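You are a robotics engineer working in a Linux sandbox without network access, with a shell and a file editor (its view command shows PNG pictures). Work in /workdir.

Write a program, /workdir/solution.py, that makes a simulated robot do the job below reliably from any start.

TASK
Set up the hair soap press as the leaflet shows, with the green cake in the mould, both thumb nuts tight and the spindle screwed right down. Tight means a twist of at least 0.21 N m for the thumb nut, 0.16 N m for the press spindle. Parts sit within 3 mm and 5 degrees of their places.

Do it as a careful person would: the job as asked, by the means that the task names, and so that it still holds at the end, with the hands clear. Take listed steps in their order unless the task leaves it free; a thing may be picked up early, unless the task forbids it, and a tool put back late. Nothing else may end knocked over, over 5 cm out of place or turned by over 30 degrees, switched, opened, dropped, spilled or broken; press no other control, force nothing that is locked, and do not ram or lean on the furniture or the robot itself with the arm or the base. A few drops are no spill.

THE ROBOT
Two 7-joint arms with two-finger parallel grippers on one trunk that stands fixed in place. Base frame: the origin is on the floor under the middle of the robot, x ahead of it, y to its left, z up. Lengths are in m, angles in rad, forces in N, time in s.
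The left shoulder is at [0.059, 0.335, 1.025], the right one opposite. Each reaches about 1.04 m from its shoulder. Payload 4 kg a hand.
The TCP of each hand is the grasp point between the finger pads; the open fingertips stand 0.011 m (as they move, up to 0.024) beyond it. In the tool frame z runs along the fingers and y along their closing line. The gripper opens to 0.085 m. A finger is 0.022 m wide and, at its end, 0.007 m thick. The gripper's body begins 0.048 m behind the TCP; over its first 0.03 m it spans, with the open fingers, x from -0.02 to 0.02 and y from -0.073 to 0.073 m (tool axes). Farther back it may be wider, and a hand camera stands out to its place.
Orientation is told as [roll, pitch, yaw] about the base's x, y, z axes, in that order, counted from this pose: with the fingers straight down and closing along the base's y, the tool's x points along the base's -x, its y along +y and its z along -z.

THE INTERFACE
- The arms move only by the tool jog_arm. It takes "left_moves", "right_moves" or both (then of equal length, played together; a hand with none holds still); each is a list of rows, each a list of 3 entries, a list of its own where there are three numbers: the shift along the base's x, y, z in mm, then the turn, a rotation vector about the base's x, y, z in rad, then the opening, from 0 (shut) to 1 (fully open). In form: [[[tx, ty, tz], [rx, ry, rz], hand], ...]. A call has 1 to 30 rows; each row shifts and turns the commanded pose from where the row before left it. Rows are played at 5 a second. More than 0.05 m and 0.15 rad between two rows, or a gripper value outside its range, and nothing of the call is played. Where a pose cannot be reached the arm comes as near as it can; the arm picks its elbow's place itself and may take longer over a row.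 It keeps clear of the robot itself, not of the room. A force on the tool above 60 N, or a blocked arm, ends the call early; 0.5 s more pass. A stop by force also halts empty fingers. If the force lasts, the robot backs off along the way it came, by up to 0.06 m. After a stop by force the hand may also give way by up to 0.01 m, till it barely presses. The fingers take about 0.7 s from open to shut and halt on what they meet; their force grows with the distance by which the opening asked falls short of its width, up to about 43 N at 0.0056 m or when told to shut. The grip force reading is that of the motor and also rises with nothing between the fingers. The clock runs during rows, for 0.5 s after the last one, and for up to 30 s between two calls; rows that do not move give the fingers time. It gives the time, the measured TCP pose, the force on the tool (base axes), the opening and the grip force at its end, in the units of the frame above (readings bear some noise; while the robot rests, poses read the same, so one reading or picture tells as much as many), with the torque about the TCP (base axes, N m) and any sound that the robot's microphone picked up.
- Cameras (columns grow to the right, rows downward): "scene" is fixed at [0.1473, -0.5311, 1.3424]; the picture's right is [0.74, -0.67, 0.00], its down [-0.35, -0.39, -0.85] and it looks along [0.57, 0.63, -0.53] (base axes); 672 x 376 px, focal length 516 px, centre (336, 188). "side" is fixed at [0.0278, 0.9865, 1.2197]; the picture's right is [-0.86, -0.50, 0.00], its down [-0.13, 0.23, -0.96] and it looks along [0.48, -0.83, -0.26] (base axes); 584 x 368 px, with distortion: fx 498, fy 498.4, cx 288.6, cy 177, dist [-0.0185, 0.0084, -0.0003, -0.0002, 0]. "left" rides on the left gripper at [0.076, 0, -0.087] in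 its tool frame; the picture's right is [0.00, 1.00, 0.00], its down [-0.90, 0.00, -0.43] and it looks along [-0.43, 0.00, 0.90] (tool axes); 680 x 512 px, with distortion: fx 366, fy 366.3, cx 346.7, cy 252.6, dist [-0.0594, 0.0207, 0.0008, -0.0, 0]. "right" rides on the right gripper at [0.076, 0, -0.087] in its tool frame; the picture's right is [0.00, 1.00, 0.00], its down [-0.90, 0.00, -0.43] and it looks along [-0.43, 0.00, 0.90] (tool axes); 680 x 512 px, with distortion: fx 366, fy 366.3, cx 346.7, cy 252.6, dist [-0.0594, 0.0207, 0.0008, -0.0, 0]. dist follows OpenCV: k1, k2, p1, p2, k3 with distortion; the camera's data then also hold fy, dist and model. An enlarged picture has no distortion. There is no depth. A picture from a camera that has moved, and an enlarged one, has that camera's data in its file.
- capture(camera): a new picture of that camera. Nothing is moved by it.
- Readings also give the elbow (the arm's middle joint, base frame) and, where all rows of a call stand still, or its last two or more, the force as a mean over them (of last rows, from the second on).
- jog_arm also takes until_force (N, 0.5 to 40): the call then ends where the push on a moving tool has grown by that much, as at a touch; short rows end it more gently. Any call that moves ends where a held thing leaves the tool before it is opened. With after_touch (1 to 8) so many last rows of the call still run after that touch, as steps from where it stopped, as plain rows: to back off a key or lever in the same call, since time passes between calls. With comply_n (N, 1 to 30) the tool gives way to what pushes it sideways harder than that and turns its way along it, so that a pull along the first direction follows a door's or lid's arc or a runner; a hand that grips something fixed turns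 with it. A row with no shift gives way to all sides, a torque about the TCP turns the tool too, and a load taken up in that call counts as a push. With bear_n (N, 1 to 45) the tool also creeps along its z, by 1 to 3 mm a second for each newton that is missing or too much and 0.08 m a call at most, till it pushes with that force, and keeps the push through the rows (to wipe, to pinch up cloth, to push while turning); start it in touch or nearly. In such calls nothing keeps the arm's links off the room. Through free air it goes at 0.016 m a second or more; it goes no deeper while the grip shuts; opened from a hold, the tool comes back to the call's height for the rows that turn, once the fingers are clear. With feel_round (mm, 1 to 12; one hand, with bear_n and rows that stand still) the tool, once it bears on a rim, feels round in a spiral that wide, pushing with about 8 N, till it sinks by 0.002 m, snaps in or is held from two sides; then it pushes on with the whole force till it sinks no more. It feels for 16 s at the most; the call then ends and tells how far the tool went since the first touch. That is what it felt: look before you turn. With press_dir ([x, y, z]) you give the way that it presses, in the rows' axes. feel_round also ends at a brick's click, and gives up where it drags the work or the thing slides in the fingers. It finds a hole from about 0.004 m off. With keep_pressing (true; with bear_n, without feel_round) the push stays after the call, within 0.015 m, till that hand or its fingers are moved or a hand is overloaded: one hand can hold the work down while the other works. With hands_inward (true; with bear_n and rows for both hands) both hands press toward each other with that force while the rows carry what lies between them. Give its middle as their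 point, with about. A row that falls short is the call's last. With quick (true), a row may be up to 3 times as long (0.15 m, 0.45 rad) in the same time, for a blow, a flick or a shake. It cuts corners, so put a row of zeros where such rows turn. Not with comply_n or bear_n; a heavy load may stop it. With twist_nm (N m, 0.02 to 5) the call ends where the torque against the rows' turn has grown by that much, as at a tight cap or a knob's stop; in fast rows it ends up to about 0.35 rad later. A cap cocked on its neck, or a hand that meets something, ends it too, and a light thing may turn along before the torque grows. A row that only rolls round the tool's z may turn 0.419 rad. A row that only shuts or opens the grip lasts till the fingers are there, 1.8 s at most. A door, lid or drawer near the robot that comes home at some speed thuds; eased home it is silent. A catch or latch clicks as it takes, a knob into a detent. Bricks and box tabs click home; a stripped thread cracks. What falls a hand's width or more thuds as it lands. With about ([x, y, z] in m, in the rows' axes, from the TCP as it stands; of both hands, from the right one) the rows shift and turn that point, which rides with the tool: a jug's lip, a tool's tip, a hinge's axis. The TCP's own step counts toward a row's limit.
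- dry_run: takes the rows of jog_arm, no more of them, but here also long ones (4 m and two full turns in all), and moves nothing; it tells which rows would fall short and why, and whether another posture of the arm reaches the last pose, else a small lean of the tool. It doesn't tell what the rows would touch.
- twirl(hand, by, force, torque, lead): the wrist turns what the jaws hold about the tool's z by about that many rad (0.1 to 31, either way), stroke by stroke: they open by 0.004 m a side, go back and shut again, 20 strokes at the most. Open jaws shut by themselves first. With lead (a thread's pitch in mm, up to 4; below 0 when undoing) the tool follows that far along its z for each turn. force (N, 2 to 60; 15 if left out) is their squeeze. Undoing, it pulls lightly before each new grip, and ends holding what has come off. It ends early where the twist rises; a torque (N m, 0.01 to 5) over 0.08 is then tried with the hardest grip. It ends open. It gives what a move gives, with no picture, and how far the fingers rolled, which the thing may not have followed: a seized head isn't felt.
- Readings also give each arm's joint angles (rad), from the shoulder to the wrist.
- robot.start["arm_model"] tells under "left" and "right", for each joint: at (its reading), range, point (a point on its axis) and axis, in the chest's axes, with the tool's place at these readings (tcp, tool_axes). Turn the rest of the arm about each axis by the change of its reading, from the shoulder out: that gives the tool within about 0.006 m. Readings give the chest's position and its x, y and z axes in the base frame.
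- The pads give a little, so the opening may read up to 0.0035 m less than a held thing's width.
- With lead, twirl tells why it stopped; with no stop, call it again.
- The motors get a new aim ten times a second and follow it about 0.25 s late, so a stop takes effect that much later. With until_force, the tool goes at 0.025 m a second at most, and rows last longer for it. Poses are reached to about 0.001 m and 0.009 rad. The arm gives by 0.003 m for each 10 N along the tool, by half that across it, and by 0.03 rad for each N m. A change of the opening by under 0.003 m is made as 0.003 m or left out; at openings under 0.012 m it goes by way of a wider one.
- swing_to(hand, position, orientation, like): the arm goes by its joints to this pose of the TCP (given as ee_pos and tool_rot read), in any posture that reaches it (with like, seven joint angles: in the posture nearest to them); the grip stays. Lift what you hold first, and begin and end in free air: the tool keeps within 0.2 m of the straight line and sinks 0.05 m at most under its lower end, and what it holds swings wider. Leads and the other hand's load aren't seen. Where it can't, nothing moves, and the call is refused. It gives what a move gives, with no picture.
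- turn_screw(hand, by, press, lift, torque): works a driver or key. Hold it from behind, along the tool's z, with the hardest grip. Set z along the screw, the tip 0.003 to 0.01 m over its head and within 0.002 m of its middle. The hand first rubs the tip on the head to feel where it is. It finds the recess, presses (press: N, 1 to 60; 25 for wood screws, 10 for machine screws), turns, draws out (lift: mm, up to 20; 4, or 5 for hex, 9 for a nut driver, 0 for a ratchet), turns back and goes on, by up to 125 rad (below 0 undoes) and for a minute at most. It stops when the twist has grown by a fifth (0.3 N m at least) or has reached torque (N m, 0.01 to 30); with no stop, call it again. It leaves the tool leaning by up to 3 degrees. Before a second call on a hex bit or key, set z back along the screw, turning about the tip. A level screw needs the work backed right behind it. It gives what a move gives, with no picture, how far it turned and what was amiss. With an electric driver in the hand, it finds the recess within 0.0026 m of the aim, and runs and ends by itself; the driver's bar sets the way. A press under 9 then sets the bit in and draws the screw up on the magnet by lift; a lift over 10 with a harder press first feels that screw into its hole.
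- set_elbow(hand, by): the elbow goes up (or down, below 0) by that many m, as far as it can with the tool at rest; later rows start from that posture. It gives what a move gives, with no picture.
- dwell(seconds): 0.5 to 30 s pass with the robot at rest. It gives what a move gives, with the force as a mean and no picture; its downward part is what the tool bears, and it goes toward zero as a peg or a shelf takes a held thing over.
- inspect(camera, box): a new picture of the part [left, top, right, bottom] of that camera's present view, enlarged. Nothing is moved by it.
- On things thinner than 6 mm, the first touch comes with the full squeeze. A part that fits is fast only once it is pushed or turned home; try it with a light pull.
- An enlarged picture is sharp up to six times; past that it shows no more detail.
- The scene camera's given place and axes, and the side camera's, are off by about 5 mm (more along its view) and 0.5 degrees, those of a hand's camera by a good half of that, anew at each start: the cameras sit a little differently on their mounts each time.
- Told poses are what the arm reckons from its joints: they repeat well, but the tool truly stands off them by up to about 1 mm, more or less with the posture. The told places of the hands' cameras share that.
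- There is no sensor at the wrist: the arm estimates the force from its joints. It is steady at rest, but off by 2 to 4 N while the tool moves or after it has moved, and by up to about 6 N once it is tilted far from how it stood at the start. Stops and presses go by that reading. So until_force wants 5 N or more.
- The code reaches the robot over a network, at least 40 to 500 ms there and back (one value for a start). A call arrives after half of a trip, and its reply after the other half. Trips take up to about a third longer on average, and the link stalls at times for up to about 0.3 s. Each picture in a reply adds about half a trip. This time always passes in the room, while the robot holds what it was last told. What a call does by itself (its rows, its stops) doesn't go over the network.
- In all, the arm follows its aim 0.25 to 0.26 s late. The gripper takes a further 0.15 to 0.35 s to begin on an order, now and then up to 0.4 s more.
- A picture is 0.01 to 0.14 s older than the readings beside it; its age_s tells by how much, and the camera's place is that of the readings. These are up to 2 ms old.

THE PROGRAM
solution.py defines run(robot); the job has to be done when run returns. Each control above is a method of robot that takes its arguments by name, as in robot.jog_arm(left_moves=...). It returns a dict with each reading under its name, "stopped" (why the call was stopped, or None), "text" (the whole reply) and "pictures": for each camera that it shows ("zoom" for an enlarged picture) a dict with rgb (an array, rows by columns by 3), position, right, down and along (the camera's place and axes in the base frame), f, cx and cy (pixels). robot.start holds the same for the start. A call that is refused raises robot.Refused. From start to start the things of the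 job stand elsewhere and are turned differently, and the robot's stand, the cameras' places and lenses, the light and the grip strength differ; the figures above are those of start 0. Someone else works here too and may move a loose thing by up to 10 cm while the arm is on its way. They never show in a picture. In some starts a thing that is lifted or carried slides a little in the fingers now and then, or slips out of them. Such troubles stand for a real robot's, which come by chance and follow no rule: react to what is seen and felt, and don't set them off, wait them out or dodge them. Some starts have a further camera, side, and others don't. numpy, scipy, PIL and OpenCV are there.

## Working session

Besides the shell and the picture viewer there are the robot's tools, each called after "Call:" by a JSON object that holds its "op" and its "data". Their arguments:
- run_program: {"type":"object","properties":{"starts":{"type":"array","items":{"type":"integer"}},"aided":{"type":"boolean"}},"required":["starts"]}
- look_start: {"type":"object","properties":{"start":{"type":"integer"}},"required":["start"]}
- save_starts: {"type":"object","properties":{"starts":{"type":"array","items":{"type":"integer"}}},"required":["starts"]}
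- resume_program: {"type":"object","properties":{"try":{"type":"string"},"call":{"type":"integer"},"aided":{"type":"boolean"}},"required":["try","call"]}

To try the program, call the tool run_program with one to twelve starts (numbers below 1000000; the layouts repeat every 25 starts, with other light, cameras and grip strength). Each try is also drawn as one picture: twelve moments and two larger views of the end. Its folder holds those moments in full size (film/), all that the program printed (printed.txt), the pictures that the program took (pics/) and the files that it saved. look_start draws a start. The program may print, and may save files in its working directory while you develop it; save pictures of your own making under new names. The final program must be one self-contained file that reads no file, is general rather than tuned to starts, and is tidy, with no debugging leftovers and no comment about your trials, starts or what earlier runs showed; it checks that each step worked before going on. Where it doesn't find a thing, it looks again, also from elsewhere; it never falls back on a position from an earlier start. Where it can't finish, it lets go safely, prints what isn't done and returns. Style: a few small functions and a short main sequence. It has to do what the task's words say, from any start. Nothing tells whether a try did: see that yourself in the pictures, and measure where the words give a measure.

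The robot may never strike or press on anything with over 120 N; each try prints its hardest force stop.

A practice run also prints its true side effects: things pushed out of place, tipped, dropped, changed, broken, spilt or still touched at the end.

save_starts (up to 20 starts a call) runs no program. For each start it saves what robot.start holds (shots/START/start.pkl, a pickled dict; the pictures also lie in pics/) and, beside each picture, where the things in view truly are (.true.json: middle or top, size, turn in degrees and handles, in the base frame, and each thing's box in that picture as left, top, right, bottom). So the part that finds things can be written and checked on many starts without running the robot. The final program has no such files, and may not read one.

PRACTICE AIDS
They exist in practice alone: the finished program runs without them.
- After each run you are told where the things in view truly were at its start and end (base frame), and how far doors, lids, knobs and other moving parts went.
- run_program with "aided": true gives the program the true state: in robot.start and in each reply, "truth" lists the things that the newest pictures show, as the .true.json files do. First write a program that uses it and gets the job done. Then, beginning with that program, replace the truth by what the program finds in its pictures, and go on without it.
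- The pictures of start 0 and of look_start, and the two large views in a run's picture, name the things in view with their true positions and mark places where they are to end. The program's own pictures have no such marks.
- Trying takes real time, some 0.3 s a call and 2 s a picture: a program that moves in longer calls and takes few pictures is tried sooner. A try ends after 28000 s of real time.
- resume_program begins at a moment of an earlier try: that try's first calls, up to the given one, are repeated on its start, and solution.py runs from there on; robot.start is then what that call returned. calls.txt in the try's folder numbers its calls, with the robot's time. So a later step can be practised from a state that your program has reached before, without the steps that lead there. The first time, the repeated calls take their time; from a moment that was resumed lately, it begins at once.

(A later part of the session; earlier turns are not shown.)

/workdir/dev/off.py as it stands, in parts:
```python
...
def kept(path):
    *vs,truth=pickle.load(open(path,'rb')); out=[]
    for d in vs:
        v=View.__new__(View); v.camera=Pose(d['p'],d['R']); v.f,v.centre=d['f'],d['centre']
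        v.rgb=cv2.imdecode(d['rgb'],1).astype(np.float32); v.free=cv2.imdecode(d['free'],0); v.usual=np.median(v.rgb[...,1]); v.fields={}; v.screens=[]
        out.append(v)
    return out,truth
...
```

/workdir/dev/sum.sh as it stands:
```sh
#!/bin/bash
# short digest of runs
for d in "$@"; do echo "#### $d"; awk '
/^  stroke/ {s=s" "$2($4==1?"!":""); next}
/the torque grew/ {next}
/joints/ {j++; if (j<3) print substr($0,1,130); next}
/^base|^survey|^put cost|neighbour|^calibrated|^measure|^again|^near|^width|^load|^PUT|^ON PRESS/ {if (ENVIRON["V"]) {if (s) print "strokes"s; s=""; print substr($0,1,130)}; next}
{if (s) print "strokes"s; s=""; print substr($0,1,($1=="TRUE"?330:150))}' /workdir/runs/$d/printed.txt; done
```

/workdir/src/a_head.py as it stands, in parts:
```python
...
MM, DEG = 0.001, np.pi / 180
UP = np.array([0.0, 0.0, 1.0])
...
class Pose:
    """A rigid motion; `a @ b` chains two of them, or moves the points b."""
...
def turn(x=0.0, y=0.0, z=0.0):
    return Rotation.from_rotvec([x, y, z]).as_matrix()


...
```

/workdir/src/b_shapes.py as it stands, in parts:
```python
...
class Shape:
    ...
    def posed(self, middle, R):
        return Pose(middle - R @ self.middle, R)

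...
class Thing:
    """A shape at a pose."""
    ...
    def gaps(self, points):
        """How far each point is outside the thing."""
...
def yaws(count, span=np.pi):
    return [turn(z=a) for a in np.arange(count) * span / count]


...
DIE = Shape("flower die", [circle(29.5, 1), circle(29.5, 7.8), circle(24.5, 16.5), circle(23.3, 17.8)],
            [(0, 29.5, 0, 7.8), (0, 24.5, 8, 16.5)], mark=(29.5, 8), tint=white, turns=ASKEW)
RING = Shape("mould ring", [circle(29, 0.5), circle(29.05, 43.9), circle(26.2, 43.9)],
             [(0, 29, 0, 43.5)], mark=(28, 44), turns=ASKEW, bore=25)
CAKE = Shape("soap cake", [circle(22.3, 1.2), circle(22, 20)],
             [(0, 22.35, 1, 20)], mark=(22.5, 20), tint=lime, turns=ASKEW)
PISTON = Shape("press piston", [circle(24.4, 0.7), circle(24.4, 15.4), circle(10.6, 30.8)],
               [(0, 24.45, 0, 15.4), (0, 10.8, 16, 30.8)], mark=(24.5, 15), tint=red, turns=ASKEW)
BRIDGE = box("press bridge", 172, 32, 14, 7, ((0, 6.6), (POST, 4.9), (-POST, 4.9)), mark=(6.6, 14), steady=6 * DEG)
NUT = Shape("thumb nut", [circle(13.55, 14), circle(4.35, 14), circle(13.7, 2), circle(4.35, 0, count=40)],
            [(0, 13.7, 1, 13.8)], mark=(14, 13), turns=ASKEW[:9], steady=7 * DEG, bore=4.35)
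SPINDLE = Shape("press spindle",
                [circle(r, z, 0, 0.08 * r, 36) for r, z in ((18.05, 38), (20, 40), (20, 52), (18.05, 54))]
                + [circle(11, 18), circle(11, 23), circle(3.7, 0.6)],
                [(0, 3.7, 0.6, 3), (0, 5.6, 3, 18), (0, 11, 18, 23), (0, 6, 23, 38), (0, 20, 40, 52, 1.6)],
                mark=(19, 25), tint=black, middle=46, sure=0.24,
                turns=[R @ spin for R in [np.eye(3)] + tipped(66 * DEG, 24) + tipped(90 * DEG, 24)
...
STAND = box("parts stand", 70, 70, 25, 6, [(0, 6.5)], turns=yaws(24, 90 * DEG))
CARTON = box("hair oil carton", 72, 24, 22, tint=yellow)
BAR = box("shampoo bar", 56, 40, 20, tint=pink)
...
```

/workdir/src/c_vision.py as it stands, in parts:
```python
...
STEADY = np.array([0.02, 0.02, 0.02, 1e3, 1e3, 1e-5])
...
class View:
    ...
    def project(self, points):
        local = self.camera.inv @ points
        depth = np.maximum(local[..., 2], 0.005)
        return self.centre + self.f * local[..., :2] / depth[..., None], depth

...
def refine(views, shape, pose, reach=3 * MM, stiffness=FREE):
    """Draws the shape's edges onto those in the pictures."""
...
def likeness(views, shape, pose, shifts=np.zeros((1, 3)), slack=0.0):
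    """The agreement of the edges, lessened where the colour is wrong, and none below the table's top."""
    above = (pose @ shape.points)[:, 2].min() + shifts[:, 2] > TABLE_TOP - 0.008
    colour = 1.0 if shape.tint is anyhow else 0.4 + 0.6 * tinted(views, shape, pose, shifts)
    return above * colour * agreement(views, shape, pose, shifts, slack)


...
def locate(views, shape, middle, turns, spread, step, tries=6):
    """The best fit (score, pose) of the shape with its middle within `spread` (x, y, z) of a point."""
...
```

View /tmp/m.png

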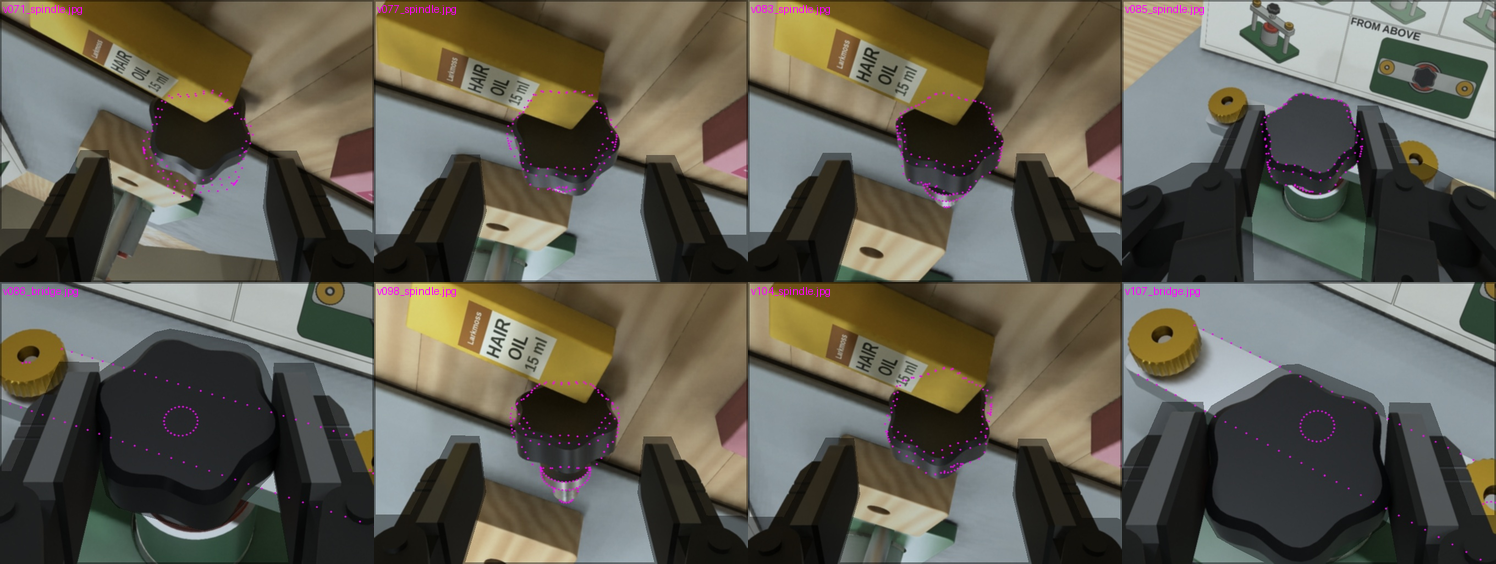

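```bash
cd /workdir; V=1 dev/sum.sh 030_start0 | awk '/checkpoint 1 /,/checkpoint 5/' | grep "^near\|^load\|^PUT\|^ON\|^base" ; V=1 dev/sum.sh 030_start1 | awk '/checkpoint 7 /,/checkpoint 8t/' | grep -v "^survey [^t]" | head -8;  V=1 dev/sum.sh 030_start1 | awk '/checkpoint 8 /,/checkpoint 9t/'
cat > dev/t17.py <<'X'
from off import *
import multiprocessing as mp
cv2.setNumThreads(1)
def truth_thing(shape,t):
    return Thing(shape,Pose(np.array(t['centre'])-UP*shape.height/2,turn(z=(t['yaw']+90)*DEG)))
def one(path):
    views,truth=kept(path); t=truth['press spindle'][0]; c=np.array(t['centre'])
    if abs(views[1].project(c[None])[0][0]-(340,256)).max()>130: return
    out=path[-28:]+' tilt %d '%t['tilt']; rng=np.random.default_rng(0)
    scr=[truth_thing(s,truth[s.name][0]) for s in (CARTON,STAND,BAR)]; scr=[s for s in scr if s.gaps(c[None])[0]<0.05]
    for k in range(3):
      m=c+rng.normal(0,0.006,3)
      for screens in ([],scr):
        for v in views: v.screens=screens
        t0=time.process_time()
        s,p=locate(views,SPINDLE,m,SPINDLE.turns,(0.028,0.028,0.012),4*MM); e=lambda p:norm(p@(UP*0.027)-c)/MM
        s2,p2=locate(views,SPINDLE,p@SPINDLE.middle,[turn(z=a*DEG)@p.R@sp for a in (-8,0,8) for sp in yaws(6,60*DEG)],(0.006,)*3,2*MM)
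        out+='| %.2f %.1f > %.2f %.1f '%(s,e(p),s2,e(p2))
    return out+' %.0fs'%(time.process_time()-t0)
if __name__=='__main__':
    with mp.Pool(2) as p:
        for o in p.imap(one,sorted(glob.glob('/workdir/runs/0[23][08]_*/k*_measure.pkl'))):
            if o: print(o,flush=True)
X
cd dev; OMP_NUM_THREADS=1 python3 t17.py
```

```text
base press base 0.74 [714  -5 808] tilt 0.0 err [-0.5  0.1 -0.3] tilt 0 rel [-0.   0.8  0.5] yaw 0.04
load load 0.46 shift [-0.03  0.25  0.02] tilt [-2.53 -0.09 -0.54] width 0.0486  TRUE [ 0.52 -0.12  0.53] tilt 3 vs 0.2
load load 0.52 shift [-0.07 -0.02  0.07] tilt [-0.05 -0.33  0.  ] width 0.0486  TRUE [-0.19 -0.29 -0.32] tilt 0 vs 0.3
near press base 0.75 [714  -5 808] tilt 0.0 err [ 0.1  0.3 -0.3] tilt 0 rel [ 0.2 -0.6 -0. ] yaw -0.17
PUT 6 False [0.06 0.03 0.38] [-2.6  4.1  1.6]
base press base 0.69 [713  -5 808] tilt 0.0 err [-0.5  0.1  0.1] tilt 0 rel [-0.1  0.6  0.3] yaw 0.14
ON PRESS flower die 0.73 [714  -6 772] tilt 0.0 err [-0.7  0.4 -0.2] tilt 0 rel [-0.8 -0.8  8.7] yaw -0.14
base press base 0.70 [714  -5 807] tilt 0.0 err [-0.4 -0.2 -1. ] tilt 0 rel [-0.4 -0.1 -1. ] yaw -0.26
load load 0.74 shift [0.29 0.03 0.07] tilt [0.   0.08 0.  ] width 0.0581  TRUE [ 0.54 -0.34 -0.69] tilt 0 vs 0.1
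near flower die 0.72 [714  -7 771] tilt 0.0 err [-0.6 -0.6 -0.9] tilt 0 rel [-0.5 -0.   0. ] yaw -0.00
PUT 6 False [ 0.72 -0.08  0.13] [-1.3 -1.6  1.3]
base press base 0.62 [714  -5 808] tilt 0.0 err [-0.1 -0.3 -0.5] tilt 0 rel [ 0.4 -0.3  0.5] yaw 0.15
ON PRESS mould ring 0.87 [715  -7 792] tilt 0.0 err [ 0.3  0.2 -0.9] tilt 0 rel [-1.5 -1.3 16.4] yaw -0.31
base press base 0.60 [714  -5 808] tilt 0.0 err [-0.4 -0.1 -0.4] tilt 0 rel [0.3 0.2 0. ] yaw 0.12
load load 0.68 shift [ 0.67  0.04 -0.77] tilt [-0.   -0.26 -0.  ] width 0.0427  TRUE [ 1.07 -0.35 -1.15] tilt 0 vs 0.3
near mould ring 0.91 [715  -7 793] tilt 0.0 err [-0.2 -0.2 -0.3] tilt 0 rel [-0.7  0.2  0. ] yaw -0.00
PUT 6 False [ 0.34  0.3  -1.12] [-2.4  2.9 -0.9]
base press base 0.63 [714  -5 808] tilt 0.0 err [-0.4 -0.1  0.2] tilt 0 rel [ 0.7 -0.2  0.6] yaw 0.01
ON PRESS soap cake 0.73 [714  -7 790] tilt 0.0 err [ 0.2  0.9 -2.4] tilt 0 rel [-2.1 -0.6 25.2] yaw -0.02
base press base 0.56 [714  -5 809] tilt 0.0 err [ 0.3 -0.1  1. ] tilt 0 rel [-0.  -0.7  0.8] yaw 0.39
load load 0.68 shift [ 0.44 -0.01 -0.59] tilt [ 0.11 -0.26  0.02] width 0.022  TRUE [ 0.71  0.26 -0.98] tilt 0 vs 0.3
near mould ring 0.65 [715  -6 794] tilt 0.0 err [-0.4  0.6  1.1] tilt 0 rel [ 0.1  1.1 -0. ] yaw 0.01
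PUT 6 False [ 0.1   0.23 -0.29] [-0.7 -1.3  2.6]
base press base 0.55 [714  -5 808] tilt 0.0 err [-0.1 -0.2 -0.3] tilt 0 rel [-0.2 -0.8 -1.2] yaw -0.58
ON PRESS press piston 0.77 [715  -6 817] tilt 0.0 err [ 0.8  0.7 -1.5] tilt 0 rel [-1.2 -0.8 48.1] yaw 0.63
=== checkpoint 7 calls 323 time 755.0 real 536 cpu 107
measure thumb nut 0.09 [ 534 -120  774] tilt 15.1 err [-37.5  99.2  12.8] tilt 0
Trouble: the thumb nut is not where it was.
base press base 0.48 [715 -30 808] tilt 0.0 err [ 0.5 -0.8  0. ] tilt 0 rel [0.2 0.1 0.1] yaw 0.10
ON PRESS thumb nut 0.29 [721 -99 853] tilt 15.6 err [  11.3 -139.9   -7.2] tilt 0 rel [-67.7  -2.4  91.8] yaw 7.88
Trouble: the thumb nut is not on the press.
survey thumb nut 0.79 [ 572 -220  758] tilt 9.0 err [-0.  -0.7 -2.8] tilt 0
measure thumb nut 0.78 [ 572 -218  761] tilt 0.0 err [ 0.3  0.6 -0.3] tilt 0
=== checkpoint 8 calls 467 time 1131.6 real 796 cpu 144
measure press spindle 0.46 [ 693 -182  769] tilt 65.4 err [ 0.5  2.1 -0.1] tilt 65
  neighbour parts stand 0.81 [ 747 -205  767] tilt 0.0 err [0.6 1.7 0.5] tilt 0
plan press spindle cost 1.67 right grip 2 lean 24 [  24.4   -34.67 -137.44]
again press spindle 0.57 [ 691 -183  769] tilt 65.4 err [-0.6  1.3 -0.1] tilt 65 rel [-0.  -0.8  1.3] yaw 0.39
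width 0.0424 tool error [ 0.53 -0.16  0.42] grip 42.7
put cost 0.00 [ 10.32 -21.92  -1.94]
load load 0.51 shift [0.82 0.07 0.52] tilt [-0.14 -0.31 -0.06] width 0.0424  TRUE [0.44 0.46 0.89] tilt 1 vs 0.3
near press bridge 0.76 [715 -28 847] tilt 0.0 err [-0.1  1.1  1.4] tilt 0 rel [-0.5 -0.1 -0. ] yaw -0.09
put cost 0.00 [ 10.56 -22.16  -1.96]
PUT 6 False [ 0.36  0.38 -1.7 ] [-1.6  0.7 -2.3]
base press base 0.48 [715 -28 809] tilt 0.0 err [-0.3  1.   1.3] tilt 0 rel [ 0.1 -0.2  0.1] yaw 0.37
ON PRESS press spindle 0.66 [715 -28 872] tilt 0.0 err [0.  1.4 0.3] tilt 0 rel [ 0.4 -0.4 89.8] yaw -40.35
=== checkpoint 9t calls 489 time 1186.0 real 834 cpu 154
/028_start8/k100_measure.pkl tilt 0 | 0.43 0.9 > 0.43 0.9 | 0.43 0.9 > 0.43 0.9 | 0.43 0.9 > 0.43 0.9 | 0.43 0.9 > 0.43 0.9 | 0.43 0.9 > 0.43 0.9 | 0.43 0.9 > 0.43 0.9  7s
/030_start0/k070_measure.pkl tilt 90 | 0.24 4.6 > 0.32 0.7 | 0.24 4.6 > 0.32 0.7 | 0.33 0.2 > 0.33 0.8 | 0.33 0.2 > 0.33 0.8 | 0.33 0.2 > 0.33 0.4 | 0.33 0.2 > 0.33 0.4  9s
/030_start0/k075_measure.pkl tilt 90 | 0.39 0.5 > 0.41 0.5 | 0.39 0.5 > 0.41 0.5 | 0.39 0.5 > 0.41 0.4 | 0.39 0.5 > 0.41 0.4 | 0.39 0.4 > 0.41 0.4 | 0.39 0.4 > 0.41 0.4  7s
/030_start0/k081_measure.pkl tilt 90 | 0.26 4.4 > 0.39 0.7 | 0.26 4.4 > 0.39 0.7 | 0.39 0.7 > 0.39 0.6 | 0.39 0.7 > 0.39 0.6 | 0.39 0.6 > 0.39 0.6 | 0.39 0.6 > 0.39 0.6  8s
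/030_start0/k096_measure.pkl tilt 90 | 0.40 0.6 > 0.40 0.6 | 0.40 0.6 > 0.40 0.6 | 0.40 0.6 > 0.40 0.6 | 0.40 0.6 > 0.40 0.6 | 0.40 0.6 > 0.40 0.6 | 0.40 0.6 > 0.40 0.6  8s
/030_start0/k102_measure.pkl tilt 90 | 0.28 4.2 > 0.38 0.2 | 0.28 4.2 > 0.38 0.2 | 0.38 0.3 > 0.39 0.4 | 0.38 0.3 > 0.39 0.4 | 0.39 0.4 > 0.38 0.2 | 0.39 0.4 > 0.38 0.2  9s
/030_start1/k077_measure.pkl tilt 65 | 0.46 2.1 > 0.46 2.1 | 0.46 2.1 > 0.46 2.1 | 0.46 2.1 > 0.46 2.1 | 0.45 2.2 > 0.46 2.1 | 0.46 2.2 > 0.46 2.1 | 0.46 2.1 > 0.46 2.1  7s
```

```bash
cd /workdir; V=1 dev/sum.sh 030_start1 | awk '/checkpoint 6 /,/checkpoint 7t/' | grep -v "^base"; ls runs/030_start1/*survey*
```

```text
=== checkpoint 6 calls 160 time 341.3 real 251 cpu 61
measure thumb nut 0.79 [ 542 -107  761] tilt 0.0 err [0.1 1.  0.2] tilt 0
plan thumb nut cost 0.24 left grip 1 lean 12 [-7.74 -9.17  2.36]
measure thumb nut 0.77 [ 542 -108  763] tilt 9.2 err [-0.1 -0.   1.7] tilt 0
plan thumb nut cost 0.24 left grip 1 lean 12 [-1.94 -1.98 -3.16]
again thumb nut 0.33 [ 543 -109  763] tilt 9.2 err [ 0.6 -0.8  1.7] tilt 0 rel [ 1.  -0.1  0.2] yaw 0.06
Trouble: the thumb nut has been moved.
ON PRESS thumb nut 0.26 [711  42 855] tilt 27.1 err [168.5 149.9  93.7] tilt 0 rel [73.1 -3.1 93.5] yaw -0.42
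Trouble: the thumb nut is not on the press.
survey press base 0.24 [714 -28 808] tilt 0.0 err [0.1 1.1 0.2] tilt 0
survey thumb nut 0.80 [ 542 -107  761] tilt 7.1 err [-0.   0.9 -0.2] tilt 0
survey thumb nut 0.79 [ 541 -108  755] tilt 14.2 err [-0.7 -0.1 -6.1] tilt 0
survey parts stand 0.84 [ 746 -206  766] tilt 0.0 err [0.5 1.2 0.1] tilt 0
survey press spindle 0.40 [ 693 -183  769] tilt 65.9 err [0.7 1.2 0.4] tilt 65
survey shampoo bar 0.79 [ 639 -340  753] tilt 0.0 err [ 0.9  0.4 -1.6] tilt 0
survey hair oil carton 0.73 [ 759 -334  755] tilt 0.0 err [ 0.8  0.9 -0.7] tilt 0
measure thumb nut 0.77 [ 542 -107  761] tilt 0.0 err [-0.   0.8  0.5] tilt 0
  neighbour thumb nut 0.77 [ 542 -107  761] tilt 0.0 err [-0.   0.8  0.5] tilt 0
plan thumb nut cost 0.58 left grip 2 lean 24 [-23.74  -3.51 -39.31]
measure thumb nut 0.79 [ 542 -109  761] tilt 0.0 err [ 0.5 -0.8  0.4] tilt 0
  neighbour thumb nut 0.79 [ 542 -109  761] tilt 0.0 err [ 0.5 -0.8  0.4] tilt 0
plan thumb nut cost 0.64 left grip 2 lean 24 [-23.99   0.79 -49.6 ]
again thumb nut 0.81 [ 542 -109  761] tilt 0.0 err [ 0.2 -0.9  0.4] tilt 0 rel [ 0.3 -0.1 -0. ] yaw 0.00
width 0.0275 tool error [ 0.07  0.56 -0.09] grip 43.1
put cost 0.00 [-10.61 -21.53  -1.88]
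load load 0.74 shift [-0.01  0.08  0.15] tilt [-0.19 -0.29 -0.08] width 0.0275  TRUE [-0.51  0.33 -0.28] tilt 1 vs 0.4
near press base 0.88 [715 -29 808] tilt 0.0 err [ 0.7  0.1 -0.2] tilt 0 rel [0.7 0.7 0. ] yaw -0.03
put cost 0.00 [-10.57 -21.87  -1.97]
PUT 6 False [-0.23 -0.31  0.16] [-1.7  0.8  1.6]
ON PRESS thumb nut 0.72 [710  40 868] tilt 0.0 err [ 0.7 -0.7  0.9] tilt 0 rel [ 69.9   0.6 106.6] yaw -0.31
=== checkpoint 7t calls 231 time 508.7 real 361 cpu 104
runs/030_start1/k000_survey.pkl
runs/030_start1/k046_survey.pkl
runs/030_start1/k064_survey.pkl
```

```bash
cd /workdir/dev; cat > t18.py <<'X'
from off import *
import multiprocessing as mp
cv2.setNumThreads(1)
def one(path):
    views,truth=kept(path); out=[]
    for S in (DIE,RING,CAKE,PISTON,BRIDGE,NUT,SPINDLE):
        for t in truth[S.name]:
            c=np.array(t['centre'])
            if abs(views[1].project(c[None])[0][0]-views[1].rgb.shape[1::-1]/np.array(2)).max()>(130 if S is SPINDLE else 40) or c[2]>0.8: continue
            st=S.steady; S.steady=1e-9
            s,p=locate(views,S,c,S.turns,(0.008,0.008,0.004) if S is not SPINDLE else (0.02,0.02,0.02),4*MM); S.steady=st
            u=refine(views,S,S.posed(p@S.middle,turn(z=p.yaw)),2*MM,STEADY)
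            e=lambda p:norm(p@(UP*S.height/2)-c)/MM
            if p.tilt<35*DEG: out.append((S.name,t['tilt'],p.tilt/DEG,s,likeness(views,S,u)[0],e(p),e(u)))
    return out
if __name__=='__main__':
    with mp.Pool(2) as p: R=sum(p.map(one,sorted(glob.glob('/workdir/runs/0[23][6780]_*/k*_measure.pkl'))),[])
    for n in sorted(set(r[0] for r in R)):
        print(n,' '.join('[%d|%.0f %+.2f]'%(r[1],r[2],r[4]-r[3]) for r in sorted(R) if r[0]==n))
X
OMP_NUM_THREADS=1 python3 t18.py
```

```text
flower die [0|0 -0.00] [0|0 -0.00] [0|0 +0.00] [0|0 -0.00] [0|0 -0.00] [0|0 +0.00] [0|1 -0.00] [0|1 +0.00] [0|1 +0.00] [0|1 -0.00] [0|1 -0.00] [0|1 +0.00] [0|1 -0.00] [0|1 -0.01] [0|2 -0.00] [0|2 -0.01] [0|2 -0.00] [0|4 -0.03] [14|14 -0.12]
mould ring [0|0 -0.00] [0|0 -0.00] [0|0 +0.00] [0|0 +0.00] [0|0 -0.01] [0|0 -0.00] [0|0 -0.00] [0|0 +0.00] [0|1 +0.00]
press bridge [0|0 +0.00] [0|0 -0.00] [0|0 +0.00] [0|0 +0.00] [0|1 +0.00] [0|1 +0.00] [0|1 -0.00] [0|1 -0.00] [0|1 -0.00] [0|1 +0.00] [0|1 +0.00] [0|2 -0.00] [0|2 +0.00] [0|2 +0.00]
press piston [0|0 +0.00] [0|1 +0.00] [0|1 +0.00] [18|19 -0.43] [23|22 -0.38] [23|23 -0.38]
press spindle [0|1 -0.00]
soap cake [0|0 +0.00] [0|0 +0.00] [0|1 +0.00] [0|1 +0.00] [0|1 +0.00] [0|1 -0.00] [0|1 -0.00] [0|1 +0.00] [0|1 +0.00] [0|1 +0.00] [0|2 -0.00] [0|2 -0.00] [0|2 -0.01] [0|2 +0.01] [0|2 -0.01] [0|2 -0.01] [0|3 -0.00] [0|3 +0.01] [16|15 -0.15] [16|15 -0.15]
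thumb nut [0|1 -0.01] [0|1 -0.01] [0|1 -0.00] [0|1 -0.01] [0|1 -0.01] [0|1 -0.01] [0|1 -0.01] [0|1 -0.02] [0|4 +0.00] [0|4 -0.01] [0|6 -0.01] [0|8 -0.02] [0|9 -0.00] [0|9 -0.02]
```

```bash
cd /workdir && ls -la . dev src && wc -l src/*.py
```

```text
.:
total 100
drwxr-xr-x  8 agent agent  4096 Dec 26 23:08 .
drwxr-xr-x 22 root  root   4096 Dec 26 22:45 ..
drwxr-xr-x  2 agent agent  4096 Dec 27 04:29 dev
drwxr-xr-x  2 agent agent  4096 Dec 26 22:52 pics
drwxr-xr-x 58 agent agent  4096 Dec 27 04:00 runs
drwxr-xr-x 15 agent agent  4096 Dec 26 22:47 shots
-rw-r--r--  1 agent agent 58842 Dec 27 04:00 solution.py
drwxr-xr-x  2 agent agent  4096 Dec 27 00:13 src
drwxr-xr-x  3 agent agent  4096 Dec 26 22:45 start0
-rw-r--r--  1 agent agent   651 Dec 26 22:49 tr.py

dev:
total 200
drwxr-xr-x 2 agent agent 4096 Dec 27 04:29 .
drwxr-xr-x 8 agent agent 4096 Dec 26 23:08 ..
-rwxr-xr-x 1 agent agent  147 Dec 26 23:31 build.sh
-rw-r--r-- 1 agent agent 1054 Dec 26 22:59 dims.py
-rw-r--r-- 1 agent agent 2151 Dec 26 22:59 dims2.py
-rw-r--r-- 1 agent agent 1573 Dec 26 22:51 e1.py
-rw-r--r-- 1 agent agent  319 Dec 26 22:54 e2.py
-rw-r--r-- 1 agent agent 1924 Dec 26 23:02 e3.py
-rw-r--r-- 1 agent agent 2244 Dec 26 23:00 e3b.py
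-rw-r--r-- 1 agent agent  277 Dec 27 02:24 ed.py
-rw-r--r-- 1 agent agent 1973 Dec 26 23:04 fing.py
-rw-r--r-- 1 agent agent 2975 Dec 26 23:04 fing2.py
-rw-r--r-- 1 agent agent 1518 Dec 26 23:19 fitdims.py
-rw-r--r-- 1 agent agent 5907 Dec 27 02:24 hooks.py
-rw-r--r-- 1 agent agent 2802 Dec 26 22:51 lib0.py
-rw-r--r-- 1 agent agent  896 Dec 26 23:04 m.npy
-rw-r--r-- 1 agent agent  628 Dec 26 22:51 mont.py
-rw-r--r-- 1 agent agent 1859 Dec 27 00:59 off.py
-rw-r--r-- 1 agent agent  186 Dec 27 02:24 r1.py
-rw-r--r-- 1 agent agent 2019 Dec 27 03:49 r2.py
-rw-r--r-- 1 agent agent 1562 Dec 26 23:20 spindle_poses.pkl
-rwxr-xr-x 1 agent agent  486 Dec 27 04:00 sum.sh
-rw-r--r-- 1 agent agent  609 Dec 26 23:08 t1.py
-rw-r--r-- 1 agent agent 1680 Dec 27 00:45 t10.py
-rw-r--r-- 1 agent agent 1548 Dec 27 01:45 t11.py
-rw-r--r-- 1 agent agent  512 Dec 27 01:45 t12.py
-rw-r--r-- 1 agent agent 1802 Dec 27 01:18 t13.py
-rw-r--r-- 1 agent agent  813 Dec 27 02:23 t14.py
-rw-r--r-- 1 agent agent 1408 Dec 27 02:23 t15.py
-rw-r--r-- 1 agent agent  744 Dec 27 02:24 t16.py
-rw-r--r-- 1 agent agent 1241 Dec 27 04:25 t17.py
-rw-r--r-- 1 agent agent 1077 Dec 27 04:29 t18.py
-rw-r--r-- 1 agent agent 1527 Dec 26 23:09 t2.py
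-rw-r--r-- 1 agent agent 1465 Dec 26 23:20 t3.py
-rw-r--r-- 1 agent agent 1717 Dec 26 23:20 t4.py
-rw-r--r-- 1 agent agent  930 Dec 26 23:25 t5.py
-rw-r--r-- 1 agent agent 1839 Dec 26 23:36 t6.py
-rw-r--r-- 1 agent agent  170 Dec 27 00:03 t7.py
-rw-r--r-- 1 agent agent 1921 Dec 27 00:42 t8.py
-rw-r--r-- 1 agent agent 1047 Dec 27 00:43 t9.py
-rw-r--r-- 1 agent agent 4025 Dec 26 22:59 vis0.py
-rw-r--r-- 1 agent agent 1238 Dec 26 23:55 x1.py
-rw-r--r-- 1 agent agent 1460 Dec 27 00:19 x2.py
-rw-r--r-- 1 agent agent  721 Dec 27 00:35 x3.py
-rw-r--r-- 1 agent agent 1782 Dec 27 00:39 x4.py
-rw-r--r-- 1 agent agent  847 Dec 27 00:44 x5.py
-rw-r--r-- 1 agent agent 2043 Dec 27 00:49 x6.py
-rw-r--r-- 1 agent agent 2199 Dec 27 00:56 x7.py
-rw-r--r-- 1 agent agent  300 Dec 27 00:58 x8.py

src:
total 72
drwxr-xr-x 2 agent agent  4096 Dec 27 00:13 .
drwxr-xr-x 8 agent agent  4096 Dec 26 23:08 ..
-rw-r--r-- 1 agent agent  2214 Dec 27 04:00 a_head.py
-rw-r--r-- 1 agent agent  9024 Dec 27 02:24 b_shapes.py
-rw-r--r-- 1 agent agent 10320 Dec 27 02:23 c_vision.py
-rw-r--r-- 1 agent agent  7833 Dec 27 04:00 d_arm.py
-rw-r--r-- 1 agent agent  4509 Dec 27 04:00 e_plan.py
-rw-r--r-- 1 agent agent  6974 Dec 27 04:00 f_bench.py
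-rw-r--r-- 1 agent agent 12061 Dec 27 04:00 g_job.py
   83 src/a_head.py
  184 src/b_shapes.py
  192 src/c_vision.py
  154 src/d_arm.py
   82 src/e_plan.py
  136 src/f_bench.py
  277 src/g_job.py
 1108 total
```

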